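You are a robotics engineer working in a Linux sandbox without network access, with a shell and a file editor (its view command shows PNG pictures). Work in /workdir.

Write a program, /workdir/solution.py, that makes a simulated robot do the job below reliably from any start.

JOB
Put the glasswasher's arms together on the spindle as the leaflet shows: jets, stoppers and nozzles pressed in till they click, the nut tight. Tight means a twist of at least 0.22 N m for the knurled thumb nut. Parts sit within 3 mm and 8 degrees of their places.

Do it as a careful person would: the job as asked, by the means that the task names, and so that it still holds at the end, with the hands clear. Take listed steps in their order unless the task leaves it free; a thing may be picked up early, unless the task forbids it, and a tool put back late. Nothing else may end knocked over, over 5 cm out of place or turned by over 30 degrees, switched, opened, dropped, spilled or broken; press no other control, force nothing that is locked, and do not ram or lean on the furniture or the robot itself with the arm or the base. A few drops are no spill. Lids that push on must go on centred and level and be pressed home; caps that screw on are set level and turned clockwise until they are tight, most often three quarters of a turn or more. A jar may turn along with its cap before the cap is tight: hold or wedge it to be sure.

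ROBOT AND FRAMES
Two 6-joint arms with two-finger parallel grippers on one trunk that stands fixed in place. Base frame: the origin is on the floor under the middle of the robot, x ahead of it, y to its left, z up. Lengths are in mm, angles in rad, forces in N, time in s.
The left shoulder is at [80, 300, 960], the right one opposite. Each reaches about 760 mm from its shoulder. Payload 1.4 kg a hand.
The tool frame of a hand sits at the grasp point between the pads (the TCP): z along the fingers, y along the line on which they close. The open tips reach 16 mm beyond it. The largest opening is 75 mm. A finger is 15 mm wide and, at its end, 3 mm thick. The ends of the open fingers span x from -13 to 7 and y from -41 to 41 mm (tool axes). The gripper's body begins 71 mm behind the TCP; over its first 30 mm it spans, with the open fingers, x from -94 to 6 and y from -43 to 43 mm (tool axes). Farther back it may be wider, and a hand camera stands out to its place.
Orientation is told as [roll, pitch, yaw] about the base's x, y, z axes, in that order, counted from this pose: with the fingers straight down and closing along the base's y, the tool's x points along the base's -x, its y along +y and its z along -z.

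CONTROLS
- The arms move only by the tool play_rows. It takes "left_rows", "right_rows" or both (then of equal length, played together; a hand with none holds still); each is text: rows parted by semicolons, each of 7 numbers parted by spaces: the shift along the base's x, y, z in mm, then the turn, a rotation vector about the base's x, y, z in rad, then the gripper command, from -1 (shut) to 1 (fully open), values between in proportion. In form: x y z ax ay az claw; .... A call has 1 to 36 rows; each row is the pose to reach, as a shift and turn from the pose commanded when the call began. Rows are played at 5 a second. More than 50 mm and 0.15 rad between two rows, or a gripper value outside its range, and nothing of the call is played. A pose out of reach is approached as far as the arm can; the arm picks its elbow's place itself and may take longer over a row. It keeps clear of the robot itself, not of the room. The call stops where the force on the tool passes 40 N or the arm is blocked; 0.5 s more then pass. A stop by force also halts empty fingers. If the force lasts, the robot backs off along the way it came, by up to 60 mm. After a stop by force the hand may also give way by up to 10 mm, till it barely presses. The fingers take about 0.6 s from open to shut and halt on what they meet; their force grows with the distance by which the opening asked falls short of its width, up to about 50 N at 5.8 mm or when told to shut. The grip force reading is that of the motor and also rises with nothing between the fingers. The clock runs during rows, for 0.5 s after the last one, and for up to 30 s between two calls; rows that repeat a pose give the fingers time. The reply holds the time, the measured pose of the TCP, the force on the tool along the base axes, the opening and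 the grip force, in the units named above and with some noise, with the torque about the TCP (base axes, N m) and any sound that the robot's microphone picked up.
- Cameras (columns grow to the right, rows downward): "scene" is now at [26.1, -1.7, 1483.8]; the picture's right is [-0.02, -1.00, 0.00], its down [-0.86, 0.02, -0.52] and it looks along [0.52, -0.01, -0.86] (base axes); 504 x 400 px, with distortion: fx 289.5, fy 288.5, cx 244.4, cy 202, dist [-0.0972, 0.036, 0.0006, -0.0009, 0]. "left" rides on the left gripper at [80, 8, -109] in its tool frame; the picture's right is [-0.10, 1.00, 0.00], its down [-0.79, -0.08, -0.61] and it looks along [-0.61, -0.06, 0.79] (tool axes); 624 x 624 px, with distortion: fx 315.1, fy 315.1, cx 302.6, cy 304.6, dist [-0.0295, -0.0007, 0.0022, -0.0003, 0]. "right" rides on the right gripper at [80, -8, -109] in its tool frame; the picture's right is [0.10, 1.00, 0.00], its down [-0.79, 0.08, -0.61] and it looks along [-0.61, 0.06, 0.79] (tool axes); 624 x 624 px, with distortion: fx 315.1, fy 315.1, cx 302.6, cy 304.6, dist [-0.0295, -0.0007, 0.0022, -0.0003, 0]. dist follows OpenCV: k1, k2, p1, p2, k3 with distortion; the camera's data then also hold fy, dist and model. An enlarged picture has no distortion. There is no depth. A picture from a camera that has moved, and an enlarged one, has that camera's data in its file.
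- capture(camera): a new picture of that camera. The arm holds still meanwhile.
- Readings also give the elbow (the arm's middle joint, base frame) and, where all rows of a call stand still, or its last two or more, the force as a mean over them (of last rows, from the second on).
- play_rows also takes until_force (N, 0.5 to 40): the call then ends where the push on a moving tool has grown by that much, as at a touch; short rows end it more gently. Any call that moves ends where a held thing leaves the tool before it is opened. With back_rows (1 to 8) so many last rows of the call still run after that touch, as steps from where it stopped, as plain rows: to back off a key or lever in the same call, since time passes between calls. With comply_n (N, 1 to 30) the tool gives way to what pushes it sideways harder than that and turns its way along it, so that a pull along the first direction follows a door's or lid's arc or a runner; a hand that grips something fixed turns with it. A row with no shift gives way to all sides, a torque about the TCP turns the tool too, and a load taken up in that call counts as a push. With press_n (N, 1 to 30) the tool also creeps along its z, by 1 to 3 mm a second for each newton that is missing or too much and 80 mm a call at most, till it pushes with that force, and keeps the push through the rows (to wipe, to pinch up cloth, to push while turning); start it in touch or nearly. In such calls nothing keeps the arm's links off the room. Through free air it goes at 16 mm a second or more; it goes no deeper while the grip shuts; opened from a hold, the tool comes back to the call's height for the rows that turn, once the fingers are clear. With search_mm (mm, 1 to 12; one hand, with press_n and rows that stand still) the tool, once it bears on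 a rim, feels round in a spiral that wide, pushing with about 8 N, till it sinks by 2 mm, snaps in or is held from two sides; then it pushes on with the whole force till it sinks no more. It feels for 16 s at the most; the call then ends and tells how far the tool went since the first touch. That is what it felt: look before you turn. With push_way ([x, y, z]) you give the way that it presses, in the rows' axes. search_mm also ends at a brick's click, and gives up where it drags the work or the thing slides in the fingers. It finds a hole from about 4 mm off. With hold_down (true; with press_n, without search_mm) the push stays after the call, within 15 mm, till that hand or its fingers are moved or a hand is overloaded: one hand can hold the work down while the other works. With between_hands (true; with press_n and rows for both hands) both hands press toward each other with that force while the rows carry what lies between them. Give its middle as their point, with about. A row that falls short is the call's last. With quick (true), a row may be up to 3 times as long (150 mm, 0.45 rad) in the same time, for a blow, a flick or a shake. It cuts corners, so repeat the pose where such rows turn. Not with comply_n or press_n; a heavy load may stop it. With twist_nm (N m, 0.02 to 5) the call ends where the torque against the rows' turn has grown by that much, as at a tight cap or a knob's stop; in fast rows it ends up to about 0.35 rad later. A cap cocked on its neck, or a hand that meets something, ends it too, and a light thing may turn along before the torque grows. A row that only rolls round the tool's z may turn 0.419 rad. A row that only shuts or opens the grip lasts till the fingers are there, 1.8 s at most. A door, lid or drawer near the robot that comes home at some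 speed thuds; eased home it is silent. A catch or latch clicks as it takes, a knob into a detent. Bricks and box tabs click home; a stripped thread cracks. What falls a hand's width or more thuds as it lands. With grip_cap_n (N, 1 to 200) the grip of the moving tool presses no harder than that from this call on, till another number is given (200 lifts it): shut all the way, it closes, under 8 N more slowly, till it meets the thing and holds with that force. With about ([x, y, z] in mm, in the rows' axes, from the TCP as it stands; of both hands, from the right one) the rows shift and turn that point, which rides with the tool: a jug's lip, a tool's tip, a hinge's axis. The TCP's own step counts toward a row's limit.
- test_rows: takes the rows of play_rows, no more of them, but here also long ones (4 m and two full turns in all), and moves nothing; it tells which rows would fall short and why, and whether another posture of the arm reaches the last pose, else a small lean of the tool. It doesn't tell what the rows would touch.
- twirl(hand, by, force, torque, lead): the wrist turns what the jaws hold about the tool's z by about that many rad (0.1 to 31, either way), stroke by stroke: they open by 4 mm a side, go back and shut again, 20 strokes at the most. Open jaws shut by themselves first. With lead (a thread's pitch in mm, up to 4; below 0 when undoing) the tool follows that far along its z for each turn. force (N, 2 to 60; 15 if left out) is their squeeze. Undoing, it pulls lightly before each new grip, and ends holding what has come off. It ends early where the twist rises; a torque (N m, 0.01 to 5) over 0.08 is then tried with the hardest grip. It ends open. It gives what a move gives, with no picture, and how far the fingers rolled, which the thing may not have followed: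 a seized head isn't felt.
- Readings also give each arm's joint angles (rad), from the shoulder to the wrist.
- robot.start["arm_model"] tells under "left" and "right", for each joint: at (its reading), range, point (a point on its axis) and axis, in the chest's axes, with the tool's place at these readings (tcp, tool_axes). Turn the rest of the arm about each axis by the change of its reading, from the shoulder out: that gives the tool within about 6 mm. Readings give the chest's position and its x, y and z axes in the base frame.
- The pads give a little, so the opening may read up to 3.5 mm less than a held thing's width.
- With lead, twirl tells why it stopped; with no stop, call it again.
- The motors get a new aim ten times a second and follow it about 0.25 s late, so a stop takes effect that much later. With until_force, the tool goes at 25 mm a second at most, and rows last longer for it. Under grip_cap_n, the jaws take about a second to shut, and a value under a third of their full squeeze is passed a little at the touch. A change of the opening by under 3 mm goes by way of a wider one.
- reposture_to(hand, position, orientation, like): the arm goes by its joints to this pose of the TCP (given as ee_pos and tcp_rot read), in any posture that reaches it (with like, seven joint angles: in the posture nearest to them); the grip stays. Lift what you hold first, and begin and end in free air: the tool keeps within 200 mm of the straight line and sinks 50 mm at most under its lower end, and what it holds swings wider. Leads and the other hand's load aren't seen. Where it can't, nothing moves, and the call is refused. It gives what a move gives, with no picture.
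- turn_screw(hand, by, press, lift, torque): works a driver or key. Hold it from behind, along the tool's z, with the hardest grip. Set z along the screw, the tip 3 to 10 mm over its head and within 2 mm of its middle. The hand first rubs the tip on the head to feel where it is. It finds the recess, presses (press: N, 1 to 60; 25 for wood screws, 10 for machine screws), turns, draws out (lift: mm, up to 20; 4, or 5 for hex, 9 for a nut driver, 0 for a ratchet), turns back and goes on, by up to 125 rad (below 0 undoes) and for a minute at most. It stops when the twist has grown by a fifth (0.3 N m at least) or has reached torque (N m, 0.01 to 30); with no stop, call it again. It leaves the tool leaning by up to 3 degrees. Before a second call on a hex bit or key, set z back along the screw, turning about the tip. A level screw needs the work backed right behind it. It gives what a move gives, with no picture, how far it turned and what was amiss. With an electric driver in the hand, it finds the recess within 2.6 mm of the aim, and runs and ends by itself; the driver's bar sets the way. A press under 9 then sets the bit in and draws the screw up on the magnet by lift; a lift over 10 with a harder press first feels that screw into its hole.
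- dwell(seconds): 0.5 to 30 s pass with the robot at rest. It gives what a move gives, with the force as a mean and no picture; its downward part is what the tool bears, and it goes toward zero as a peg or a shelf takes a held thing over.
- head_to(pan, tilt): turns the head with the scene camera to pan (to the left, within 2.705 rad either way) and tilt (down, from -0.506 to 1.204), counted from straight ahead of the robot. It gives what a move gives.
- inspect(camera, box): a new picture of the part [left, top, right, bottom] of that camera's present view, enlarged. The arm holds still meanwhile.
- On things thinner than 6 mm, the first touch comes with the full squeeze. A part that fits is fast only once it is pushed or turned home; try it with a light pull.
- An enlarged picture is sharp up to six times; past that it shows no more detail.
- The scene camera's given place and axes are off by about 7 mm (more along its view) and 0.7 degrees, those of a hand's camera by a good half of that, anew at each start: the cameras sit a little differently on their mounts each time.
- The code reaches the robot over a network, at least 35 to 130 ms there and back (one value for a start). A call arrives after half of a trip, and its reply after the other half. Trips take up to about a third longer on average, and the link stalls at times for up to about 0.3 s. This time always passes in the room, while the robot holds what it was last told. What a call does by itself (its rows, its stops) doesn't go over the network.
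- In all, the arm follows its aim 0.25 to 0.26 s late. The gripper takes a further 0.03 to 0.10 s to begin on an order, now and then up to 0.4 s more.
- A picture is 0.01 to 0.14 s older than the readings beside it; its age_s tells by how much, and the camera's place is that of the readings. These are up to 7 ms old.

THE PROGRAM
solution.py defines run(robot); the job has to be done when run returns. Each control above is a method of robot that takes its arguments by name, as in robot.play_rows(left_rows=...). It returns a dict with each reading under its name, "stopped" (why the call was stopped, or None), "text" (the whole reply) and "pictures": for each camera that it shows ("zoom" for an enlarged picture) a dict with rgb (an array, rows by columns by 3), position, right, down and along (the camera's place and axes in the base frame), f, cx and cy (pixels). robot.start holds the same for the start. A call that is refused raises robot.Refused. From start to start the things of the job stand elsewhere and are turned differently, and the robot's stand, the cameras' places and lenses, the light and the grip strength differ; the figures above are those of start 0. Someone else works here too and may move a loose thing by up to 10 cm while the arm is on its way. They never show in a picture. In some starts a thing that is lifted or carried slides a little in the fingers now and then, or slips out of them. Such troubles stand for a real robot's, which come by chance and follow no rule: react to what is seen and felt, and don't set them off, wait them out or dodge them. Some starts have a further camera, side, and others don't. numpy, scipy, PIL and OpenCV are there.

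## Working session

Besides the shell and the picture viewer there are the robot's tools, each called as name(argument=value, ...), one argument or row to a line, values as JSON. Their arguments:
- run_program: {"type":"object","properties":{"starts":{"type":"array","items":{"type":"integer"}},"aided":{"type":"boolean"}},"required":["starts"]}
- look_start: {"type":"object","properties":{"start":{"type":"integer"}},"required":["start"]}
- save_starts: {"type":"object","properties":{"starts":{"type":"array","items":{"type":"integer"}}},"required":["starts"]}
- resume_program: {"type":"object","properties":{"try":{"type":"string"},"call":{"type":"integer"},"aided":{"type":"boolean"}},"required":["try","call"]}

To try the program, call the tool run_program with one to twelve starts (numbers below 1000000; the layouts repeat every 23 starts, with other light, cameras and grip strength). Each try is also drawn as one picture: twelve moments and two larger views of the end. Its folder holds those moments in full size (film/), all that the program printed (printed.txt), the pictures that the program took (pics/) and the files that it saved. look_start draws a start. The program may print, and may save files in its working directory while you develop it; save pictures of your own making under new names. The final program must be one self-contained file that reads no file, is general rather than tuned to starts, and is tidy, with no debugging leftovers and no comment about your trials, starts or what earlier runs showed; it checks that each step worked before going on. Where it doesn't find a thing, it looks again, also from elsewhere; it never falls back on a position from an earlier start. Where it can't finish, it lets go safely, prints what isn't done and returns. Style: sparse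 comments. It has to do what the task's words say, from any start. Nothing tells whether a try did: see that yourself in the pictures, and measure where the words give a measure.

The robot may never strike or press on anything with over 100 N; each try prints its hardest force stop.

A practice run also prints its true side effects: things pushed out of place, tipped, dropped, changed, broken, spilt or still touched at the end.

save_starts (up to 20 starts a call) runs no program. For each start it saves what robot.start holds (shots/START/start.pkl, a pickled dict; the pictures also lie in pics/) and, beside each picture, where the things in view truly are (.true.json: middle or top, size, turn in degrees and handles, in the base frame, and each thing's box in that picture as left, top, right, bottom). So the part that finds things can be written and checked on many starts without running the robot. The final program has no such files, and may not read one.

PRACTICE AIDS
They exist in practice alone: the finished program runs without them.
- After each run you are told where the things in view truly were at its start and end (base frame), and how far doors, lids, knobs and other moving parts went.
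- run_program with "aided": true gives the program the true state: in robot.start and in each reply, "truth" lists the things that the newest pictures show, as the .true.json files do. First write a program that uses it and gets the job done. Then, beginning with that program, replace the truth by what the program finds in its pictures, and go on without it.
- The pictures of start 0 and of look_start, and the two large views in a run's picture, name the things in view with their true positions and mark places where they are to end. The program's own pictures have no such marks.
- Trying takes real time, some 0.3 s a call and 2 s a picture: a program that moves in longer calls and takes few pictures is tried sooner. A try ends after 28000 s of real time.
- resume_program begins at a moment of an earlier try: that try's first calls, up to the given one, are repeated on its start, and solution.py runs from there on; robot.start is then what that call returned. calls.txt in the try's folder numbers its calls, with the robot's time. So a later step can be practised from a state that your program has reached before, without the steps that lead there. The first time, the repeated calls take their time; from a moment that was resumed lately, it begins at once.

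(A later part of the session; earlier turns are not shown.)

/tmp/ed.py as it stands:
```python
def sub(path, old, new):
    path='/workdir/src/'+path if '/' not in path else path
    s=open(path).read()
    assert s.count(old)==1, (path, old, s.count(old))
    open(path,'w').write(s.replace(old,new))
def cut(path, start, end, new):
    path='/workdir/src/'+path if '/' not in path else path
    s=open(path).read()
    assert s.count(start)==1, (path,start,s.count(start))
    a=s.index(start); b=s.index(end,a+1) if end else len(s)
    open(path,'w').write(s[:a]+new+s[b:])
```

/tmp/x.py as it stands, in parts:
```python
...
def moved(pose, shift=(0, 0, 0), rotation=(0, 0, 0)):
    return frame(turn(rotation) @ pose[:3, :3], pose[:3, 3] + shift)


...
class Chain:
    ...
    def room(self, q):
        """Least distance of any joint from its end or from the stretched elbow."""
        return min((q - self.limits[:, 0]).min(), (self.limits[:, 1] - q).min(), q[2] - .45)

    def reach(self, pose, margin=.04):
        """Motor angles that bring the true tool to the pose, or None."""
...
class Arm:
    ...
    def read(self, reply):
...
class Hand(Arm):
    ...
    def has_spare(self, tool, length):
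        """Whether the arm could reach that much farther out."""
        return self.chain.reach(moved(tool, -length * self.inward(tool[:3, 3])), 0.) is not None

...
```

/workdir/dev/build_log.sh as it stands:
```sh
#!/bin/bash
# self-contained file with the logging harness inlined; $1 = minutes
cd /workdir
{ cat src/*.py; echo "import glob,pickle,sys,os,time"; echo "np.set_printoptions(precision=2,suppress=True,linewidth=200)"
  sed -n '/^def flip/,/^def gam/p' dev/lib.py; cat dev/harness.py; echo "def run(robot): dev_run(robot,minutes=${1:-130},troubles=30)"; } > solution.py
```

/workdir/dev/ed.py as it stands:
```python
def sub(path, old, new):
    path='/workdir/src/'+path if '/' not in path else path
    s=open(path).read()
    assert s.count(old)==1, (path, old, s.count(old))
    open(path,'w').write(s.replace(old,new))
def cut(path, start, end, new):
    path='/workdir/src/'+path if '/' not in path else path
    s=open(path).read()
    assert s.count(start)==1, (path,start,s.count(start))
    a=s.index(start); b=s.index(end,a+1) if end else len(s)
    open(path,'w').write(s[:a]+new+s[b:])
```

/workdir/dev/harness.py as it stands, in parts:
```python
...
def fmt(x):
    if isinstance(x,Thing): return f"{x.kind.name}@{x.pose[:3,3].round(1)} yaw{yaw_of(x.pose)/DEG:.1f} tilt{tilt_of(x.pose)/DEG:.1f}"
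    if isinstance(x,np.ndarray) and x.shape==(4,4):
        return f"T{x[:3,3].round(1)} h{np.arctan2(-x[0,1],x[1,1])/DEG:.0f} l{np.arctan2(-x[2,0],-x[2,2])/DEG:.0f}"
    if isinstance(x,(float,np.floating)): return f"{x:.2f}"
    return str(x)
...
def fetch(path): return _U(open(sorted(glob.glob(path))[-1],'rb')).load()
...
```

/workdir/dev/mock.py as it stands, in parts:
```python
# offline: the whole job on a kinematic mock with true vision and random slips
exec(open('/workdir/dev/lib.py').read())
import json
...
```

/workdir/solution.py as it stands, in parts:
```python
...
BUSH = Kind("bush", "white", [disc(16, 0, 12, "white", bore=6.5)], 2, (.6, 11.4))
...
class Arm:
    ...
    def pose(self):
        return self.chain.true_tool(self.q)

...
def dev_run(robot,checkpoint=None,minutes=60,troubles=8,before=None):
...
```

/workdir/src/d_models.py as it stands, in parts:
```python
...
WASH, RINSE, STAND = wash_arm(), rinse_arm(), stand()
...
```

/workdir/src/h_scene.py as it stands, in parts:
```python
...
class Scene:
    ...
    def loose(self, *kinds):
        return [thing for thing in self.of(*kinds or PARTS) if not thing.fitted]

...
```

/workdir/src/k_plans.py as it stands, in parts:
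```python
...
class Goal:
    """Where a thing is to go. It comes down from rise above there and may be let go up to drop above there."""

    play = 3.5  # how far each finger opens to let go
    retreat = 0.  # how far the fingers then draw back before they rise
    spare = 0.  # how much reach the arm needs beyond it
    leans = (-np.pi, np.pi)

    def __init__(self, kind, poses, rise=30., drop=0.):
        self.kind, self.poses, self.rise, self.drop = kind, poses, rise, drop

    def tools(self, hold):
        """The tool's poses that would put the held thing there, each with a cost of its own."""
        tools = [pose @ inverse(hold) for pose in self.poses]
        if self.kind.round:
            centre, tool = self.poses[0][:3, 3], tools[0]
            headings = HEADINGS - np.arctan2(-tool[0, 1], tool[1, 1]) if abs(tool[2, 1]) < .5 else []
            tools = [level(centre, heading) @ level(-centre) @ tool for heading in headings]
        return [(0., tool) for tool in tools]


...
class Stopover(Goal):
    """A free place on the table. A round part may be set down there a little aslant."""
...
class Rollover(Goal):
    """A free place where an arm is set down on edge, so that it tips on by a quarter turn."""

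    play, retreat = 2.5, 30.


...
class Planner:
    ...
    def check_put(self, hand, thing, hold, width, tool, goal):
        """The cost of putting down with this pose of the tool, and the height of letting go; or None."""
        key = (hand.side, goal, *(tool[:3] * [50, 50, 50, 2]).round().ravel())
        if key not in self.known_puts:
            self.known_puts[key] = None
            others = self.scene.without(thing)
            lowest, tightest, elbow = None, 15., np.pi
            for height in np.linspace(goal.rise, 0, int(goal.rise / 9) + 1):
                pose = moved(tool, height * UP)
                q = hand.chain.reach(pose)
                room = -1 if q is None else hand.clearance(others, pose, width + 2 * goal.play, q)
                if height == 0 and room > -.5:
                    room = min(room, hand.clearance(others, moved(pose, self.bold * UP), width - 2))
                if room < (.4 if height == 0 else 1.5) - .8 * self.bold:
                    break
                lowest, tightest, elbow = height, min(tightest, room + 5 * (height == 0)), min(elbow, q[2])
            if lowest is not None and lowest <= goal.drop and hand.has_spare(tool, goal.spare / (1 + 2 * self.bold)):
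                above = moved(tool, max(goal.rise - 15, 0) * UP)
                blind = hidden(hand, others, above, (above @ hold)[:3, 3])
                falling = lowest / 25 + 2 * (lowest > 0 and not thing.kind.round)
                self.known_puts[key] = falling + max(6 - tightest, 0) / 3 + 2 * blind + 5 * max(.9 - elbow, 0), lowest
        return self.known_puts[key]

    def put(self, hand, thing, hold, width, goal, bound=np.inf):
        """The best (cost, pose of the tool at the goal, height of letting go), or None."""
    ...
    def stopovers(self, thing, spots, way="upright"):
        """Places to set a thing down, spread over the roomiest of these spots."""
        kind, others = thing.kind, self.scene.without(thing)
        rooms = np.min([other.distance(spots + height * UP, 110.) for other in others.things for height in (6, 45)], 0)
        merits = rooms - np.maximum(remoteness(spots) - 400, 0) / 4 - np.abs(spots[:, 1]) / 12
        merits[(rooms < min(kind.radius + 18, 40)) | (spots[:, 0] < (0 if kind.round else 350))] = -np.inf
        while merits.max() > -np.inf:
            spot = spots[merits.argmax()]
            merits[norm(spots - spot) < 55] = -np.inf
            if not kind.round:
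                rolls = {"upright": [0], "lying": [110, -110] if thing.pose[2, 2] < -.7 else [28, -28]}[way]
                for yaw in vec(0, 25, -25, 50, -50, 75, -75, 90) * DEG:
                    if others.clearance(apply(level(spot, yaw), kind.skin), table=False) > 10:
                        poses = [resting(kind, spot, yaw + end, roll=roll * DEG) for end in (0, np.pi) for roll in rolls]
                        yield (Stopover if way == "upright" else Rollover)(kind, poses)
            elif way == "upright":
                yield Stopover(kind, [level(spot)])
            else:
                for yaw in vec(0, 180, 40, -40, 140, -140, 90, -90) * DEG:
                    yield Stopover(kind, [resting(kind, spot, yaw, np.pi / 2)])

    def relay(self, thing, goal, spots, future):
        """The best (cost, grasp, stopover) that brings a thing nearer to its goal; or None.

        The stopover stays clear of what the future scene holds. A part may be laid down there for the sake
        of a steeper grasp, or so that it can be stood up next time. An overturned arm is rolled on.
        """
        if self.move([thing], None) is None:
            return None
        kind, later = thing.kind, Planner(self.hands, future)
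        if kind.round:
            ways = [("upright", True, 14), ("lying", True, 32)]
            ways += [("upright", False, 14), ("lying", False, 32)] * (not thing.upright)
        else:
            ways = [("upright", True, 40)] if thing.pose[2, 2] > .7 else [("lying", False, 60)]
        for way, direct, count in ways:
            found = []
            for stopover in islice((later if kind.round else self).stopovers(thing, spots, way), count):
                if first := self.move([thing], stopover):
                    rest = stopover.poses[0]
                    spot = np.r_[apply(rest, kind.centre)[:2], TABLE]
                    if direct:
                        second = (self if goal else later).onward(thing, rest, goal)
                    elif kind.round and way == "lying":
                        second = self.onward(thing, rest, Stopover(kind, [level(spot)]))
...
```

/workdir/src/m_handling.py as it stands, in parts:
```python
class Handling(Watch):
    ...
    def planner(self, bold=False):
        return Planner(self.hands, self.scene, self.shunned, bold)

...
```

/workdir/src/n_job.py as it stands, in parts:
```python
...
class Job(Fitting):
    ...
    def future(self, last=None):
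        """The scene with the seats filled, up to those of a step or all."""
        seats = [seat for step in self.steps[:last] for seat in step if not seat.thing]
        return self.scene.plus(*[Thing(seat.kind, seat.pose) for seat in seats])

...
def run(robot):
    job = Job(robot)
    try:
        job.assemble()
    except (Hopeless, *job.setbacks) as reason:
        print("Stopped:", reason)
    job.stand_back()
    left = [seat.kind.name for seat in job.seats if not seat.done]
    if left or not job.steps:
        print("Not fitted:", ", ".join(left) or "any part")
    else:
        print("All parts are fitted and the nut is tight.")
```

```bash
cd /workdir; cat src/g_arm.py | sed -n 60,209p; grep -n "def reach" -A22 src/b_kinematics.py
```

```text
        self.claw = self.claw if claw is None else claw
        for first in range(0, len(aims), 36):
            origin = self.chain.forward(self.aim)
            rows = [[*gap(self.chain.forward(aim), origin), self.claw] for aim in aims[first:first + 36]]
            text = "; ".join(" ".join(f"{value:.5f}" for value in row) for row in rows)
            self.read(self.robot.play_rows(**{self.side + "_rows": text}, **options))
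            self.aim = aims[first + len(rows) - 1]
            self.lost |= any("out of reach" in key for key in self.reply)
            if self.reply["stopped"]:
                self.aim, self.bend, self.lost = self.motors, 0., True
                break
        return self.reply["stopped"]

    def resync(self):
        """After a stop the command is no longer known; this sets it anew."""
        if self.lost:
            pose = self.chain.forward(self.motors)
            angles = Rotation.from_matrix(pose[:3, :3] @ TOOL_DOWN).as_euler("xyz")
            try:
                self.listen(self.robot.reposture_to(hand=self.side, position=pose[:3, 3].tolist(),
                                                    orientation=angles.tolist(), like=np.insert(self.motors, 2, 0).tolist()))
                self.aim, self.bend, self.lost = self.motors, 0., False
                self.wait(.5)
            except self.robot.Refused:
                pass

    def rows_to(self, start, end, step):
        """Even joint steps in which the tool goes no farther than step."""
        count = int(np.abs(end - start)[:3].max() / .12) + 1
        while True:
            path = np.linspace(start, end, count + 1)
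            poses = [self.chain.forward(q) for q in path]
            worst = max(max(norm(g[:3]) / step, norm(g[3:]) / .14) for g in map(gap, poses[1:], poses))
            if worst <= 1:
                return list(path[1:])
            count = max(count + 1, int(count * worst))

    def follow(self, path, step=45., rest=2, pause=False, free=True, push=0., **options):
        """Takes the links through these angles, each led by its lag, and eases out. A joint that stays is unloaded."""
        self.resync()
        aims, start, last, way = [self.aim], self.motors, self.q, np.zeros(6)
        for q in path:
            moves = np.abs(q - last) > .0007
            if pause and not moves.any() and q is not path[-1]:
                continue
            way, last = np.where(moves, np.sign(q - last), way), np.where(moves, q, last)
            lead = np.select([way > 0, way < 0], [self.ahead, self.behind], (self.ahead + self.behind) / 2)
            bend = self.bending(q) * (self.weight - push)
            if len(aims) == 1 and step < 45:
                aims += self.rows_to(self.aim, start + .85 * lead + (self.bend if push else bend), 45.)
            elif pause and len(aims) > 1:
                aims += [aims[-1]]
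            motors = np.where(way, last + self.slack * way, start)
            aims += self.rows_to(aims[-1], motors + lead + bend, step)
            if q is not path[-1]:
                self.pass_through(motors)
        aims[-1:] = [aims[-1] + share * (aims[-2] - aims[-1]) for share in (.4, .1, 0)]
        self.bend = bend
        stopped = self.send(aims[1:] + aims[-1:] * rest, **options)
        lag = self.aim - self.motors - bend
        LAGS.append((self.side, start, self.motors, way, lag, step, free, self.ahead.copy(), self.behind.copy()))  #dev
        if free and not self.lost:
            slid = (np.abs(self.motors - start) > .003) | (way * lag > way * lead)
            learn = (.7 if step < 5 else .35) * slid * (way * lag > 0) * (np.abs(lag) < 3 * self.BAND)
            self.ahead += learn * (way > 0) * (lag - self.ahead)
            self.behind += learn * (way < 0) * (lag - self.behind)
        return stopped

    def jacobian(self, point, q=None):
        _, axes, points, _ = self.chain.true_walk(self.q if q is None else q, 0.)
        return np.c_[np.cross(axes, point - points), axes].T

    def near_angles(self, goal, point):
        """Angles that bring a point of the tool to its place at the goal and spare the wrist small changes."""
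        q = self.chain.reach(goal, -.02)
        if q is None:
            raise Trouble("out of reach")
        spared = (np.abs(q - self.q) < .012) & (np.arange(6) >= 4)
        q = np.where(spared, self.q, q)
        miss = apply(goal, point) - apply(self.chain.true_tool(q), point)
        q[:3] += np.linalg.solve(self.jacobian(apply(goal, point), q)[:3, :3], miss)
        return q

    def nudge(self, goal, point=(0, 0, 0), step=3., **options):
        return self.follow([self.near_angles(goal, point)], step, **options)

    def swing(self, place, q=None):
        """How a place on the tool moves with the base, the shoulder and the wrist's pitch."""
        return self.jacobian(place, q)[:3, [0, 1, 3]]

    def line_up(self, point, target, within, tries=6):
        """Trims base and wrist till a swing of the shoulder alone would take a point of the tool to the target."""
        for left in range(tries, -1, -1):
            place = apply(self.pose, point)
            slopes = self.swing(place)
            change = np.linalg.solve(slopes, target - place)
            misses = np.abs(change) * norm(np.cross(slopes.T, unit(slopes[:, 1])))
            note("    line_up", misses * np.sign(change), "height", place[2] - target[2])  #dev
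            if misses.max() < within * (1.5 - left / tries / 2) or not left:
                return misses.max()
            change *= misses > .6 * within
            height = (place + slopes @ change - target)[2]
            change[1] = (5 - height) / slopes[2, 1] * (height < 2.5)
            self.follow([self.q + np.insert(change, [2, 3, 3], 0)], 6., 1)

    def swing_by(self, point, rise, **options):
        """Raises or lowers a point of the tool with the shoulder alone."""
        self.follow([self.q + np.eye(6)[1] * rise / self.swing(apply(self.pose, point))[2, 1]], 5., 1, **options)

    def bending(self, q):
        """How far each joint yields to a newton that pushes the spot up."""
        return self.jacobian(apply(self.chain.true_tool(q), self.spot), q)[2] / self.STIFFNESS / 1000

    def give(self):
        """How far the spot then yields."""
        return 1000 * self.bending(self.q) ** 2 @ self.STIFFNESS

    def push(self, goal, force):
        """Bears down with a force, bending each joint just as far as that takes."""
        return self.follow([self.near_angles(goal, self.spot)], 12., free=False, push=force)

    def relax(self):
        """Takes the command back to where the joints are, so that the tool presses no more."""
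        self.follow([self.q], 20., 1, free=False)

    def line(self, end, start=None, step=15.):
        """Joint angles along a straight line of the true tool."""
        start = self.pose if start is None else start
        whole = gap(end, start)
        count = int(max(norm(whole[:3]) / step, norm(whole[3:]) / .1)) + 1
        path = [self.chain.reach(moved(start, *np.split(whole * k / count, 2)), -.02) for k in range(1, count + 1)]
        if any(q is None for q in path):
            raise Trouble("out of reach")
        return path

    def glide(self, end, step=20., **options):
        return self.follow(self.line(end, step=step), step, **options)

    def set_opening(self, opening, **options):
        self.send([self.aim] * 2, float(np.clip(opening / 37.5 - 1, -1, 1)), **options)

    def look(self, window=None):
        """A picture of the hand camera, or of a window of its view."""
        if window is None:
            data = self.listen(self.robot.capture(camera=self.side))["pictures"][self.side]
        else:
            data = self.listen(self.robot.inspect(camera=self.side, box=window))["pictures"]["zoom"]
        picture = Picture(data, self.side, self.motors, self.play, self.opening)
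        self.chain.place(picture)
        return picture
130:    def reach(self, pose, margin=.04):
131-        """Motor angles that bring the true tool to the pose, or None."""
132-        q = self.angles(pose)
133-        if q is None or self.room(q) < -.3:
134-            return None
135-        q = self.solve(pose, self.true_tool)
136-        return q if q is not None and self.room(q) >= margin else None
```

```bash
cd /workdir; cat src/j_hand.py; cat dev/stress.py
```

```text
class Hand(Arm):
    """An arm that knows what it holds and keeps clear of the things in the scene."""

    def __init__(self, robot, side):
        super().__init__(robot, side)
        self.held = self.hold = self.lens = None  # hold: the held thing's pose in the tool frame
        self.pinch, self.width = np.zeros(3), 60.
        self.home = frame(tool_axes(0, 0), [260, SIDES[side] * 480, 1000])

    @property
    def foot(self):
        return apply(self.pose, self.spot)

    def send(self, aims, claw=None, **options):
        stopped = super().send(aims, claw, **options)
        if self.held and (self.opening < self.width - 5 or "left the tool" in str(stopped)):
            raise Missing(self.release())
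        return stopped

    def inward(self, point):
        return unit((self.chain.shoulder - point) * [1, 1, 0])

    def take(self, thing, hold, pinch, width):
        self.held, self.hold, self.pinch, self.width = thing, hold, pinch, width
        self.spot = hold[:3, 3]

    def release(self):
        thing, self.held, self.weight = self.held, None, 0.
        thing.pose, self.spot = self.pose @ self.hold, self.pinch
        return thing

    def clearance(self, scene, tool, opening, q=None, within=15., table=True):
        points, ways, berth = gripper_skin()
        room = scene.clearance(apply(tool, points + opening * ways), berth, within + 4, table)
        if q is None:
            return room
        joints = self.chain.walk(q)[2]
        wrist = [joints[3], (joints[2] + 3 * joints[3]) / 4, joints[4] + 20 * unit(joints[4] - joints[5])]
        return min(room, scene.clearance(np.array(wrist), 50., within + 50))

    def has_spare(self, tool, length):
        """Whether the arm could reach that much farther out."""
        return self.chain.reach(moved(tool, -length * self.inward(tool[:3, 3])), 0.) is not None

    def fits(self, scene, tools, opening, margin):
        """Whether the tool reaches all these poses with room to spare."""
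        return all(self.clearance(scene, tool, opening) > margin and (q := self.chain.reach(tool)) is not None
                   and self.clearance(scene, tool, opening, q) > margin for tool in tools)

    def room_at(self, scene, q, within=25.):
        tool = self.chain.true_tool(q)
        room = self.clearance(scene, tool, self.opening, q, within)
        if self.held:
            room = min(room, scene.clearance(apply(tool @ self.hold, self.held.kind.skin), 0., within))
        return room

    def lifted(self, q, height):
        """Angles for the tool raised to a height, drawn toward the shoulder if need be."""
        pose = self.chain.true_tool(q)
        if pose[2, 3] > height - 5:
            return q
        for back in (0, 15, 35, 60, 90):
            raised = self.chain.reach(moved(pose, (height - pose[2, 3]) * UP + back * self.inward(pose[:3, 3])), .01)
            if raised is not None:
                return raised
        return None

    def is_clear(self, scene, path):
        """Whether a path keeps its distance, which may taper toward both ends."""
        lever = 100 + (self.held.kind.radius if self.held else 0)
        samples = [path[0]]
        for a, b in zip(path, path[1:]):
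            step = gap(self.chain.forward(b), self.chain.forward(a))
            length = max(norm(step[:3]) + lever * norm(step[3:]), 250 * np.abs(b - a)[:3].max())
            samples += list(np.linspace(a, b, int(length / 12) + 2)[1:])
        tools = np.array([self.chain.forward(q)[:3, 3] for q in samples])
        first, last = (self.room_at(scene, q) - 1.5 for q in (path[0], path[-1]))
        wanted = np.minimum(16, np.minimum(first + .06 * norm(tools - tools[0]), last + .06 * norm(tools - tools[-1])))
        order = np.argsort(np.arange(len(samples)) % 4, kind="stable")
        return all(self.room_at(scene, samples[k]) >= wanted[k] for k in order)

    def way_up(self, scene, q):
        """A clear way up from these angles, which may first go aside; or None."""
        for aside in (np.zeros(3), *circle(35, 25, count=6), *circle(80, 40, count=6)):
            via = self.chain.reach(moved(self.chain.true_tool(q), aside), -.01)
            if via is not None and (top := self.lifted(via, 950)) is not None and self.is_clear(scene, [q, via, top]):
                return [via, top]
        return None

    def routes(self, scene, goal):
        yield [goal]
        start, end = (self.chain.true_tool(q)[:3, 3] for q in (self.q, goal))
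        for height in (820, 860, 905, 950, 1000):
            up, over = self.lifted(self.q, height), self.lifted(goal, height)
            if up is None or over is None or height < min(start[2], end[2]) + 5:
                continue
            yield [up, over, goal]
            for share in (1., .5, 0.):
                tucked = (up + over) / 2 if share == .5 else (up if share else over).copy()
                tucked[0], tucked[5] = (up[0] + over[0]) / 2, up[5] + (1 - share) * (over[5] - up[5])
                pose = self.chain.true_tool(tucked)
                pose[:3, 3] += 90 * self.inward(pose[:3, 3])
                if (tucked := self.chain.reach(pose)) is not None:
                    yield [up, tucked, over, goal]
        if (up := self.way_up(scene, self.q)) and (down := self.way_up(scene, goal)):
            yield [*up, *down[::-1], goal]

    def travel(self, scene, pose):
        """Goes to a pose by the lowest way that is clear."""
        self.resync()
        goal = self.chain.reach(pose, -.01)
        if goal is None:
            raise Trouble("out of reach")
        scene = scene.without(self.held)
        for route in self.routes(scene, goal):
            if self.is_clear(scene, [self.q, *route]):
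                if self.follow(route, 40., pause=True):
                    raise Trouble("stopped on the way")
                return
        raise Trouble("no clear way")

    def rise(self, height):
        """Goes straight up, or else up and back."""
        for back in (0, .3, .8) if height > 1 else ():
            try:
                return self.glide(moved(self.pose, height * (UP + back * self.inward(self.foot))), 12., free=not self.held)
            except Missing:
                raise
            except Trouble:
                continue

    def settle_at(self, goal, point=(0, 0, 0), within=.6, tries=7):
        """Nudges till a point of the tool is where it would be at the goal; tells the miss that is left."""
        for tried in range(tries):
            if norm(apply(goal, point) - apply(self.pose, point)) < within * (1 + tried / tries):
                break
            self.nudge(goal, point)
        return apply(self.pose, point) - apply(goal, point)

    def look(self, window=None):
        picture = super().look(window)
        if self.lens is not None:
            picture.white = self.lens.white
        return picture

    def camera_at(self, tool):
        """What the camera would be with the tool at this pose."""
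        camera = copy(self.lens)
        camera.pose, camera.tool = tool @ inverse(self.lens.tool) @ self.lens.pose, tool
        return camera

    def zoom(self, point, radius):
        camera = self.camera_at(self.pose)
        half = np.clip(radius * camera.f / max(camera.local(point)[2], 1), 52, 300)
        centre = np.clip(camera.project(point), half, camera.size - 1 - half)
        return self.look([int(value) for value in (*(centre - half), *(centre + half))])
# practice only: lets go of held things on the way, to exercise the recovery
RNG=[None]; DROPPED={}; LAST=[None]; SEEN={}
_carry=Handling.carry; _look=Hand.look; _review=Watch.review
def carry(self,hand,goal):
    rng=RNG[0]; k=hand.held.kind
    p={NUT:.6,SLEEVE:.5,BUSH:.25,WASH:.3,RINSE:.3}.get(k,.14)
    if isinstance(goal,Insertion) and DROPPED.get(k,0)<1+(k.count>2) and rng.random()<p:
        DROPPED[k]=DROPPED.get(k,0)+1; phase=rng.choice(3,p=[.4,.35,.25]); start=hand.pose
        try:
            plan=self.planner().put(hand,hand.held,hand.hold,hand.width,goal)
            if phase==0 or not plan: hand.rise(rng.uniform(2,70))
            else:
                end=moved(plan[1],(goal.rise+rng.uniform(0,40))*UP); f=rng.uniform(.3,.8) if phase==1 else rng.uniform(.88,1)
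                mid=moved(start,*np.split(gap(end,start)*f,2)); mid[2,3]=end[2,3]; hand.travel(self.scene,mid)
        except Missing: raise
        except Trouble: pass
        held=hand.held; note('!! forced drop',phase,Thing(k,hand.pose@hand.hold)); LAST[0]=k; SEEN.clear()
        hand.held=None; hand.set_opening(min(hand.width+12,75)); hand.held=held; hand.set_opening(0)
    return _carry(self,hand,goal)
def look(self,window=None):
    p=_look(self,window)
    for t in SPY[0].truth or []:
        if LAST[0] and t['name']==NAMES[LAST[0].name]: SEEN[tuple(t['centre'])]=t.get('tilt')
    return p
def review(self,pictures,strict):
    _review(self,pictures,strict); note('  true places',SEEN); SEEN.clear()
Handling.carry=carry; Hand.look=look; Watch.review=review
def run(robot):
    RNG[0]=np.random.default_rng(int(abs(sum(robot.start['left_ee_pos']))*10)+SALT); dev_run(robot,minutes=MINUTES,troubles=22)
```

```bash
cd /workdir; python3 - <<'E'
exec(open('/workdir/dev/ed.py').read())
sub('k_plans.py','''            if lowest is not None and lowest <= goal.drop and hand.has_spare(tool, goal.spare / (1 + 2 * self.bold)):
''','''            if (lowest is not None and lowest <= goal.drop and hand.has_spare(tool, goal.spare / (1 + 2 * self.bold))
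                    and (not goal.retreat or hand.chain.reach(moved(tool, -goal.retreat * tool[:3, 2])) is not None)):
''')
sub('k_plans.py','''                        yield (Stopover if way == "upright" else Rollover)(kind, poses)
''','''                        yield Stopover(kind, poses) if way == "upright" else Rollover(kind, poses, drop=10.)
''')
E
cat > /tmp/t2.py <<'E'
exec(open('/workdir/dev/lib.py').read())
for n in ('0185','0249'):
    job=fetch(f'runs/045_start227/keep/{n}_step.pkl')
    b=job.scene.loose(WASH); seat=job.steps[1][0]; t=time.time()
    pl=job.planner()
    plan=pl.relay(b[0],seat.goal,job.spots,job.future()); print(plan and (plan[0],plan[1].hand.side,fmt(plan[1].tool),plan[1].width,fmt(plan[2].poses[0])),time.time()-t)
    g=plan[1]; c,tool,drop=pl.put(g.hand,g.thing,g.hold,g.width,plan[2]); print(c,tool,drop,g.hand.chain.room(g.hand.chain.reach(tool)))
E
python3 /tmp/t2.py; cat dev/build_resume.sh 2>/dev/null; ls dev
```

```text
(np.float64(7.570548719031274), 'left', 'T[555.  156.6 770.7] h-42 l30', np.float64(44.0), 'T[375.  162.2 767.7] h-180 l-0') 3.1459412574768066
6.289874097261725 [[ -0.84   0.21   0.5  369.27]
 [  0.54   0.33   0.77 134.18]
 [ -0.01   0.92  -0.39 770.6 ]
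 [  0.     0.     0.     1.  ]] 10.0 0.345008921109176
(np.float64(6.017347255453798), 'right', 'T[332.6  34.6 771.2] h27 l-0', np.float64(34.0), 'T[375.  162.2 767.7] h-180 l-0') 9.842431545257568
4.757050433039237 [[ -1.     0.     0.   307.01]
 [  0.     0.34   0.94 132.62]
 [ -0.     0.94  -0.34 769.87]
 [  0.     0.     0.     1.  ]] 0.0 0.6138706787356425
__pycache__
ard.py
base.py
build_log.sh
build_stress.sh
c0.pkl
dbg.py
ed.py
fit.py
harness.py
jpgs.py
kin.py
lib.py
lint.py
measure.py
mock.py
mont.py
msum.sh
multi.py
pick.py
seg.sh
sfm.py
stress.py
sum.sh
t_aim.py
t_cal.py
t_cal2.py
t_drop.py
t_enter.py
t_find.py
t_fit.py
t_lags.py
t_meas.py
t_nook.py
t_nut.py
t_plan.py
t_plugs.py
t_rev.py
t_rev2.py
t_swing.py
```

```bash
cd /workdir; dev/build_log.sh; cat >> solution.py <<'E'
def run(robot):
    if robot.start['t']>900: dev_run(robot,'/workdir/runs/045_start215/keep/0507_step.pkl',minutes=4,troubles=8,before=lose)
    else: dev_run(robot,'/workdir/runs/045_start227/keep/0185_step.pkl',minutes=5,troubles=8)
def lose(job):
    job.scene.things=[t for t in job.scene.things if not (t.kind is BUSH and not t.fitted)]
    return job
E
ls runs/045_start215 runs/045_start227
```

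```text
runs/045_start215:
arr
calls.txt
dbg
film
film.png
keep
lags.pkl
log.txt
pics
printed.txt
solution.py

runs/045_start227:
arr
calls.txt
dbg
film
film.png
keep
lags.pkl
log.txt
pics
printed.txt
solution.py
```

resume_program(
  try="045_start227",
  call=185,
)

```text
start 227: the program ran to its end; ended at 625 s after 100 calls; force stops 0; side effects: arm wash is still touched; picture: runs/046_start227/film.png
truly, at the start (base frame, mm): plastic wash arm middle [539.0, 179.0, 753.0], turned -1.0 degrees; spacer sleeve middle [434.0, 54.0, 755.0], turned 66.0 degrees; steel rinse arm middle [527.0, 255.0, 751.0], turned -1.0 degrees; bearing bush middle [492.0, 341.0, 746.0], turned 154.0 degrees; bearing bush middle [679.0, 91.0, 746.0], turned 64.0 degrees; knurled thumb nut middle [675.0, -224.0, 749.0], turned -65.0 degrees; yellow wash jet middle [554.0, -522.0, 751.0], turned -164.0 degrees; blue wash jet middle [397.0, -418.0, 751.0], turned 128.0 degrees; blue wash jet middle [536.0, -221.0, 751.0], turned 23.0 degrees; blue wash jet middle [489.0, -144.0, 751.0], turned 98.0 degrees; blue wash jet middle [353.0, -145.0, 751.0], turned -133.0 degrees; yellow wash jet middle [521.0, 40.0, 756.0], turned 107.0 degrees; end stopper middle [583.0, -170.0, 749.0], turned 153.0 degrees; end stopper middle [414.0, -466.0, 749.0], turned -65.0 degrees; red rinse nozzle middle [543.0, -143.0, 756.0], turned -65.0 degrees; red rinse nozzle middle [374.0, -375.0, 751.0], turned 162.0 degrees
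truly, at the end (base frame, mm): plastic wash arm middle [374.0, 152.0, 794.0], turned 0.0 degrees; spacer sleeve middle [437.0, 49.0, 755.0], turned 69.0 degrees; steel rinse arm middle [527.0, 255.0, 751.0], turned -1.0 degrees; bearing bush middle [492.0, 341.0, 746.0], turned 154.0 degrees; bearing bush middle [545.0, -50.0, 766.0], turned 19.0 degrees; knurled thumb nut middle [675.0, -224.0, 749.0], turned -65.0 degrees; yellow wash jet middle [554.0, -522.0, 751.0], turned -164.0 degrees; blue wash jet middle [397.0, -418.0, 751.0], turned 128.0 degrees; blue wash jet middle [536.0, -221.0, 751.0], turned 23.0 degrees; blue wash jet middle [489.0, -144.0, 751.0], turned 98.0 degrees; blue wash jet middle [353.0, -145.0, 751.0], turned -133.0 degrees; yellow wash jet middle [359.0, 2.0, 751.0], turned 91.0 degrees; end stopper middle [434.0, -195.0, 749.0], turned 151.0 degrees; end stopper middle [414.0, -466.0, 749.0], turned -65.0 degrees; red rinse nozzle middle [357.0, -210.0, 751.0], turned -64.0 degrees; red rinse nozzle middle [374.0, -375.0, 751.0], turned 162.0 degrees
```

```bash
cd /workdir; grep -v "stage\|at grasp" runs/046_start227/log.txt | cut -c1-190 | head -70
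```

```text
[185 t0 c7] relay wash arm@[559.  152.4 766.3] yaw-30.0 tilt176.5 T[375.  162.2 767.7] h-180 l-0 7.57
[185 t0 c7] grip left wash arm@[559.  152.4 766.3] yaw-30.0 tilt176.5 T[555.  156.6 770.7] h-42 l30 open 58.00 lift [ 0.  0. 40.] False
[188 t399 c7] measure wash arm@[559.  152.4 766.3] yaw-30.0 tilt176.5 0.87 [ 0.38  0.18 -0.34] [-0.03 -0.03  0.09] True 253
[192 t406 c7] measure wash arm@[559.4 152.6 766. ] yaw-29.9 tilt176.5 0.74 [-1.1   0.44 -0.41] [-0.    0.02 -0.03] True 211
[193 t408 c7]   closed 42.30 52.70 width 44.00
[195 t411 c8] hold wash arm 0.77 [ 0.63  0.55 -0.74] [ 0.86 -0.82 -0.25]
[195 t411 c8] carry T[370.1 133.  770.2] h-30 l3 drop 10.00
[197 t418 c8] hold wash arm 0.68 [-0.2  -0.87  0.6 ] [-0.   -0.4  -0.11]
[198 t421 c9]   lower 18.00 [ 0.04 -0.6  18.14] [-0.88 -0.51  0.46] F [-2.04  2.74  0.42]
[199 t423 c9]   lower 8.50 [ 1.98 -2.52  6.31] [-0.98 -0.61  0.51] F [-1.57  2.98  0.34]
[200 t425 c9]   lower 5.00 [ 2.2  -2.82  6.31] [-1.05 -0.71  0.55] F [ 0.43 -1.17 -0.86]
[203 t432 c9] !! trouble Missing(<<run_path>.Thing object at 0x7fac13753800>) ~~~~~~~~~~~~~^^^^^^^^^^^^^^^^^^^^^^^^^^^^^
[203 t432 c9] !! recover Missing wash arm@[375.  137.8 768. ] yaw0.0 tilt110.0
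[227 t478 c12]   tumble wash arm@[382.5 177.5 740. ] yaw6.0 tilt0.0 -> wash arm@[376.1 177.1 747.6] yaw4.3 tilt0.1 0.46
[227 t478 c13]   tumble wash arm@[382.5 177.5 766. ] yaw6.0 tilt180.0 -> wash arm@[376.1 176.9 765.8] yaw4.2 tilt179.6 0.77
[227 t478 c13]   tumble wash arm@[381.1 190.4 761.7] yaw6.0 tilt90.0 -> wash arm@[379.9 188.  753.9] yaw5.2 tilt81.3 0.26
[227 t478 c13]   tumble wash arm@[383.9 164.6 762. ] yaw6.0 tilt90.0 -> wash arm@[378.2 166.6 764.1] yaw5.0 tilt113.9 0.28
[227 t478 c13] review wash arm@[376.1 176.9 765.8] yaw4.2 tilt179.6 0.77 lacking []
[227 t478 c26] relay wash arm@[376.1 176.9 765.8] yaw4.2 tilt179.6 T[369.8 101.1 767.7] h-155 l-0 7.48
[227 t478 c26] grip left wash arm@[376.1 176.9 765.8] yaw4.2 tilt179.6 T[375.9 177.  770.4] h-3 l-12 open 58.00 lift [ 0.  0. 40.] False
[230 t498 c26] measure wash arm@[376.1 176.9 765.8] yaw4.2 tilt179.6 0.95 [0.68 0.03 0.07] [-0.03 -0.   -0.05] True 254
[234 t504 c26] measure wash arm@[376.8 177.  765.9] yaw4.2 tilt179.6 0.89 [ 0.24 -0.16 -0.04] [ 0.02 -0.01 -0.07] True 242
[235 t506 c26]   closed 43.00 52.70 width 44.00
[237 t510 c26] hold wash arm 0.96 [-0.33  0.44 -0.88] [-0.51 -0.19 -0.02]
[237 t510 c26] carry T[367.6 105.1 770. ] h7 l4 drop 10.00
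[239 t516 c27]   wider 0.48 0.48
[239 t516 c27] hold wash arm 0.48 [ 0.25 -1.26 -0.69] [ 0.07 -0.19  0.52]
[240 t519 c27]   lower 18.00 [ 1.03 -0.29 16.36] [ 0.5  -0.24  0.28] F [-1.91 -0.49  0.82]
[241 t521 c27]   lower 8.50 [-0.96 -0.02  7.9 ] [0.54 0.01 0.27] F [-1.49  0.65  0.85]
[242 t523 c27]   lower 5.00 [-0.82 -0.02  4.39] [0.55 0.09 0.27] F [-1.16  0.43  0.86]
[245 t529 c27] !! trouble Missing(<<run_path>.Thing object at 0x7fac107884b0>) ~~~~~~~~~~~~~^^^^^^^^^^^^^^^^^^^^^^^^^^^^^
[245 t529 c27] !! recover Missing wash arm@[369.8 101.1 767.7] yaw25.0 tilt110.0
[269 t575 c31]   tumble wash arm@[385.  65. 740.] yaw24.0 tilt0.0 -> wash arm@[384.2  63.4 747.1] yaw24.1 tilt0.6 0.47
[269 t575 c32]   tumble wash arm@[385.  65. 766.] yaw24.0 tilt180.0 -> wash arm@[384.2  63.6 765.4] yaw24.2 tilt179.5 0.79
[269 t575 c32]   tumble wash arm@[379.7  76.9 761.7] yaw24.0 tilt90.0 -> wash arm@[380.1  71.  763.1] yaw24.5 tilt123.5 0.50
[269 t575 c33]   tumble wash arm@[390.3  53.1 762. ] yaw24.0 tilt90.0 -> wash arm@[387.3  57.  749.4] yaw24.2 tilt49.2 0.46
[269 t575 c33] review wash arm@[384.2  63.6 765.4] yaw24.2 tilt179.5 0.78 lacking []
[269 t575 c46] relay wash arm@[384.2  63.6 765.4] yaw24.2 tilt179.5 T[375.  162.2 767.7] h-180 l-0 6.03
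[269 t575 c46] grip right wash arm@[384.2  63.6 765.4] yaw24.2 tilt179.5 T[322.1  35.7 771.1] h24 l-0 open 48.00 lift [ 0.  0. 40.] False
[275 t606 c46] measure wash arm@[384.2  63.6 765.4] yaw24.2 tilt179.5 0.97 [0.74 1.33 0.48] [ 0.01 -0.04  0.12] True 251
[277 t608 c47] measure wash arm@[384.9  64.9 765.9] yaw24.3 tilt179.5 0.97 [-0.06 -0.08  0.02] [ 0.01 -0.04  0.07] True 250
[281 t614 c47] measure wash arm@[384.8  64.8 765.9] yaw24.4 tilt179.6 0.97 [ 0.12 -0.02  0.05] [ 0.02 -0.06 -0.01] True 237
[282 t616 c47]   closed 33.20 52.60 width 34.00
[284 t619 c47] hold wash arm 0.98 [-0.11  0.06 -0.03] [-0.   -0.05 -0.2 ]
[284 t619 c47] carry T[307.  133.1 769.6] h-1 l-1 drop 10.00
[285 t625 c47] STOP abort wall time
[285 t625 c47] END left 17 ['wash arm'] wall 5.01 MB 146
```

View /workdir/runs/046_start227/film.png

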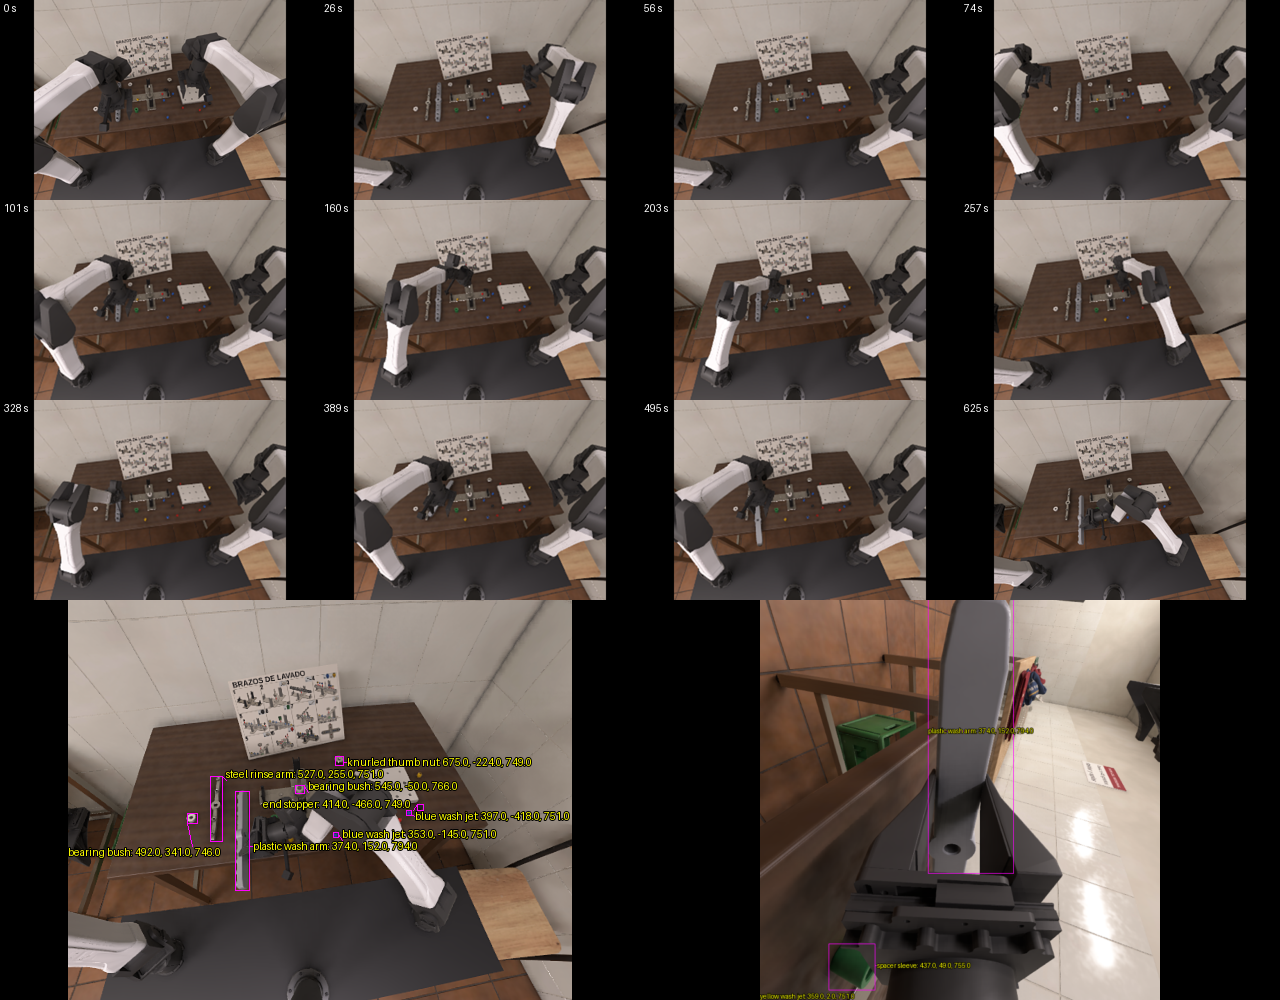

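```bash
cd /workdir; python3 - <<'E'
exec(open('/workdir/dev/ed.py').read())
sub('k_plans.py','''                        yield Stopover(kind, poses) if way == "upright" else Rollover(kind, poses, drop=10.)
''','''                        yield (Stopover if way == "upright" else Rollover)(kind, poses)
''')
sub('k_plans.py','''    spare = 0.  # how much reach the arm needs beyond it
''','''    spare = 0.  # how much reach the arm needs beyond it
    graze = .8  # how much nearer to things a bold plan lets the fingers come
''')
sub('k_plans.py','''    play, retreat = 2.5, 30.
''','''    play, retreat, graze = 2.5, 30., 3.
''')
sub('k_plans.py','''else 1.5) - .8 * self.bold:''','''else 1.5) - goal.graze * self.bold:''')
E
dev/build_log.sh; cat >> solution.py <<'E'
def run(robot):
    dev_run(robot,'/workdir/runs/045_start227/keep/0185_step.pkl',minutes=5.5,troubles=8)
E
```

```text
(no output)
```

resume_program(
  try="045_start227",
  call=185,
)

```text
start 227: the program ran to its end; ended at 443 s after 21 calls; force stops 0; side effects: none; picture: runs/047_start227/film.png
truly, at the start (base frame, mm): plastic wash arm middle [539.0, 179.0, 753.0], turned -1.0 degrees; spacer sleeve middle [434.0, 54.0, 755.0], turned 66.0 degrees; steel rinse arm middle [527.0, 255.0, 751.0], turned -1.0 degrees; bearing bush middle [492.0, 341.0, 746.0], turned 154.0 degrees; bearing bush middle [679.0, 91.0, 746.0], turned 64.0 degrees; knurled thumb nut middle [675.0, -224.0, 749.0], turned -65.0 degrees; yellow wash jet middle [554.0, -522.0, 751.0], turned -164.0 degrees; blue wash jet middle [397.0, -418.0, 751.0], turned 128.0 degrees; blue wash jet middle [536.0, -221.0, 751.0], turned 23.0 degrees; blue wash jet middle [489.0, -144.0, 751.0], turned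 98.0 degrees; blue wash jet middle [353.0, -145.0, 751.0], turned -133.0 degrees; yellow wash jet middle [521.0, 40.0, 756.0], turned 107.0 degrees; end stopper middle [583.0, -170.0, 749.0], turned 153.0 degrees; end stopper middle [414.0, -466.0, 749.0], turned -65.0 degrees; red rinse nozzle middle [543.0, -143.0, 756.0], turned -65.0 degrees; red rinse nozzle middle [374.0, -375.0, 751.0], turned 162.0 degrees
truly, at the end (base frame, mm): plastic wash arm middle [559.0, 155.0, 753.0], turned -30.0 degrees; spacer sleeve middle [434.0, 54.0, 755.0], turned 66.0 degrees; steel rinse arm middle [527.0, 255.0, 751.0], turned -1.0 degrees; bearing bush middle [492.0, 341.0, 746.0], turned 154.0 degrees; bearing bush middle [545.0, -50.0, 766.0], turned 19.0 degrees; knurled thumb nut middle [675.0, -224.0, 749.0], turned -65.0 degrees; yellow wash jet middle [554.0, -522.0, 751.0], turned -164.0 degrees; blue wash jet middle [397.0, -418.0, 751.0], turned 128.0 degrees; blue wash jet middle [536.0, -221.0, 751.0], turned 23.0 degrees; blue wash jet middle [489.0, -144.0, 751.0], turned 98.0 degrees; blue wash jet middle [353.0, -145.0, 751.0], turned -133.0 degrees; yellow wash jet middle [359.0, 2.0, 751.0], turned 91.0 degrees; end stopper middle [434.0, -195.0, 749.0], turned 151.0 degrees; end stopper middle [414.0, -466.0, 749.0], turned -65.0 degrees; red rinse nozzle middle [357.0, -210.0, 751.0], turned -64.0 degrees; red rinse nozzle middle [374.0, -375.0, 751.0], turned 162.0 degrees
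```

```bash
cd /workdir; grep -v "stage\|at grasp\|measure\|tumble" runs/047_start227/log.txt | cut -c1-170 | head -60
```

```text
[185 t0 c10] relay wash arm@[559.  152.4 766.3] yaw-30.0 tilt176.5 None None
[185 t0 c12] !! trouble Missing(<<run_path>.Thing object at 0x7fd675553800>) ~~~~~~~~~~~~~~^^^^^^^^^^^^^^^^^^^^^^^^^^^^^^^^^^^^^^^^^^^^^^^^
[185 t0 c12] !! recover Missing wash arm@[559.  152.4 766.3] yaw-30.0 tilt176.5
[206 t443 c17] review wash arm@[558.8 152.  766.7] yaw-30.0 tilt175.9 0.82 lacking []
[206 t443 c27] relay wash arm@[558.8 152.  766.7] yaw-30.0 tilt175.9 None None
[206 t443 c33] STOP crash Traceback (most recent call last):
  File "solution.py", line 3020, in dev_run
    try: job.assemble()
         ~~~~~~~~~~~~^^
  File "solution.py", line 2892, in assemble
    self.advance(self.due)
    ~~~~~~~~~~~~^^^^^^^^^^
  File "solution.py", line 2824, in advance
    self.rearrange(self.scene.loose(seats[0].kind), seats[0].goal)
    ~~~~~~~~~~~~~~^^^^^^^^^^^^^^^^^^^^^^^^^^^^^^^^^^^^^^^^^^^^^^^^
  File "solution.py", line 2761, in rearrange
    if not any(self.dislodge(thing, goal) for thing in things if thing.kind.round or self.deadlocks):
           ~~~^^^^^^^^^^^^^^^^^^^^^^^^^^^^^^^^^^^^^^^^^^^^^^^^^^^^^^^^^^^^^^^^^^^^^^^^^^^^^^^^^^^^^^
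  File "solution.py", line 2761, in <genexpr>
    if not any(self.dislodge(thing, goal) for thing in things if thing.kind.round or self.deadlocks):
               ~~~~~~~~~~~~~^^^^^^^^^^^^^
  File "solution.py", line 2750, in dislodge
    return self.shift(thing, goal, bold=True) or self.rake(thing)
           ~~~~~~~~~~^^^^^^^^^^^^^^^^^^^^^^^^
  File "solution.py", line 2742, in shift
    plan = self.planner(bold).relay(thing, goal, self.spots, self.future())
  File "solution.py", line 1905, in relay
    if first := self.move([thing], stopover):
                ~~~~~~~~~^^^^^^^^^^^^^^^^^^^
  File "solution.py", line 1855, in move
    puts[key] = self.put(*held, goal, bound - grasp.cost) if goal else [0.]
                ~~~~~~~~^^^^^^^^^^^^^^^^^^^^^^^^^^^^^^^^^
  File "solution.py", line 1837, in put
    checked = self.check_put(hand, thing, hold, width, tool, goal)
  File "solution.py", line 1819, in check_put
    lowest, tightest, elbow = height, min(tightest, room + 5 * (height == 0)), min(elbow, q[2])
                                                                                          ~^^^
TypeError: 'NoneType' object is not subscriptable

[206 t443 c33] END left 17 ['wash arm'] wall 1.50 MB 143
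```

```bash
cd /workdir; python3 - <<'E'
exec(open('/workdir/dev/ed.py').read())
sub('k_plans.py','''room = -1 if q is None else''','''room = -np.inf if q is None else''')
sub('k_plans.py','''                rolls = {"upright": [0], "lying": [110, -110] if thing.pose[2, 2] < -.7 else [28, -28]}[way]
''','''                rolls = {"upright": [0], "overturned": [180]}.get(way, [110, -110] if thing.pose[2, 2] < -.7 else [28, -28])
''')
sub('k_plans.py','''(Stopover if way == "upright" else Rollover)(kind, poses)''','''(Rollover if way == "lying" else Stopover)(kind, poses)''')
sub('k_plans.py','''        else:
            ways = [("upright", True, 40)] if thing.pose[2, 2] > .7 else [("lying", False, 60)]
''','''        elif thing.pose[2, 2] > .7:
            ways = [("upright", True, 40)]
        else:
            ways = [("lying", False, 60), ("overturned", False, 20)]
''')
sub('k_plans.py','''An overturned arm is rolled on.
''','''An overturned arm is rolled on,
        or else brought nearer.
''')
sub('n_job.py','''    except (Hopeless, *job.setbacks) as reason:
''','''    except Exception as reason:  # whatever went wrong, the hands are to let go and stand back
''')
E
dev/build_log.sh; cat >> solution.py <<'E'
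def run(robot):
    dev_run(robot,'/workdir/runs/045_start227/keep/0185_step.pkl',minutes=6,troubles=8)
E
```

```text
(no output)
```

resume_program(
  try="045_start227",
  call=185,
)

```text
start 227: the program ran to its end; ended at 603 s after 81 calls; force stops 0; side effects: none; picture: runs/048_start227/film.png
truly, at the start (base frame, mm): plastic wash arm middle [539.0, 179.0, 753.0], turned -1.0 degrees; spacer sleeve middle [434.0, 54.0, 755.0], turned 66.0 degrees; steel rinse arm middle [527.0, 255.0, 751.0], turned -1.0 degrees; bearing bush middle [492.0, 341.0, 746.0], turned 154.0 degrees; bearing bush middle [679.0, 91.0, 746.0], turned 64.0 degrees; knurled thumb nut middle [675.0, -224.0, 749.0], turned -65.0 degrees; yellow wash jet middle [554.0, -522.0, 751.0], turned -164.0 degrees; blue wash jet middle [397.0, -418.0, 751.0], turned 128.0 degrees; blue wash jet middle [536.0, -221.0, 751.0], turned 23.0 degrees; blue wash jet middle [489.0, -144.0, 751.0], turned 98.0 degrees; blue wash jet middle [353.0, -145.0, 751.0], turned -133.0 degrees; yellow wash jet middle [521.0, 40.0, 756.0], turned 107.0 degrees; end stopper middle [583.0, -170.0, 749.0], turned 153.0 degrees; end stopper middle [414.0, -466.0, 749.0], turned -65.0 degrees; red rinse nozzle middle [543.0, -143.0, 756.0], turned -65.0 degrees; red rinse nozzle middle [374.0, -375.0, 751.0], turned 162.0 degrees
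truly, at the end (base frame, mm): plastic wash arm middle [433.0, 152.0, 753.0], turned 0.0 degrees; spacer sleeve middle [434.0, 54.0, 755.0], turned 66.0 degrees; steel rinse arm middle [527.0, 255.0, 751.0], turned -1.0 degrees; bearing bush middle [492.0, 341.0, 746.0], turned 154.0 degrees; bearing bush middle [545.0, -50.0, 766.0], turned 19.0 degrees; knurled thumb nut middle [675.0, -224.0, 749.0], turned -65.0 degrees; yellow wash jet middle [554.0, -522.0, 751.0], turned -164.0 degrees; blue wash jet middle [397.0, -418.0, 751.0], turned 128.0 degrees; blue wash jet middle [536.0, -221.0, 751.0], turned 23.0 degrees; blue wash jet middle [489.0, -144.0, 751.0], turned 98.0 degrees; blue wash jet middle [353.0, -145.0, 751.0], turned -133.0 degrees; yellow wash jet middle [359.0, 2.0, 751.0], turned 91.0 degrees; end stopper middle [434.0, -195.0, 749.0], turned 151.0 degrees; end stopper middle [414.0, -466.0, 749.0], turned -65.0 degrees; red rinse nozzle middle [357.0, -210.0, 751.0], turned -64.0 degrees; red rinse nozzle middle [374.0, -375.0, 751.0], turned 162.0 degrees
```

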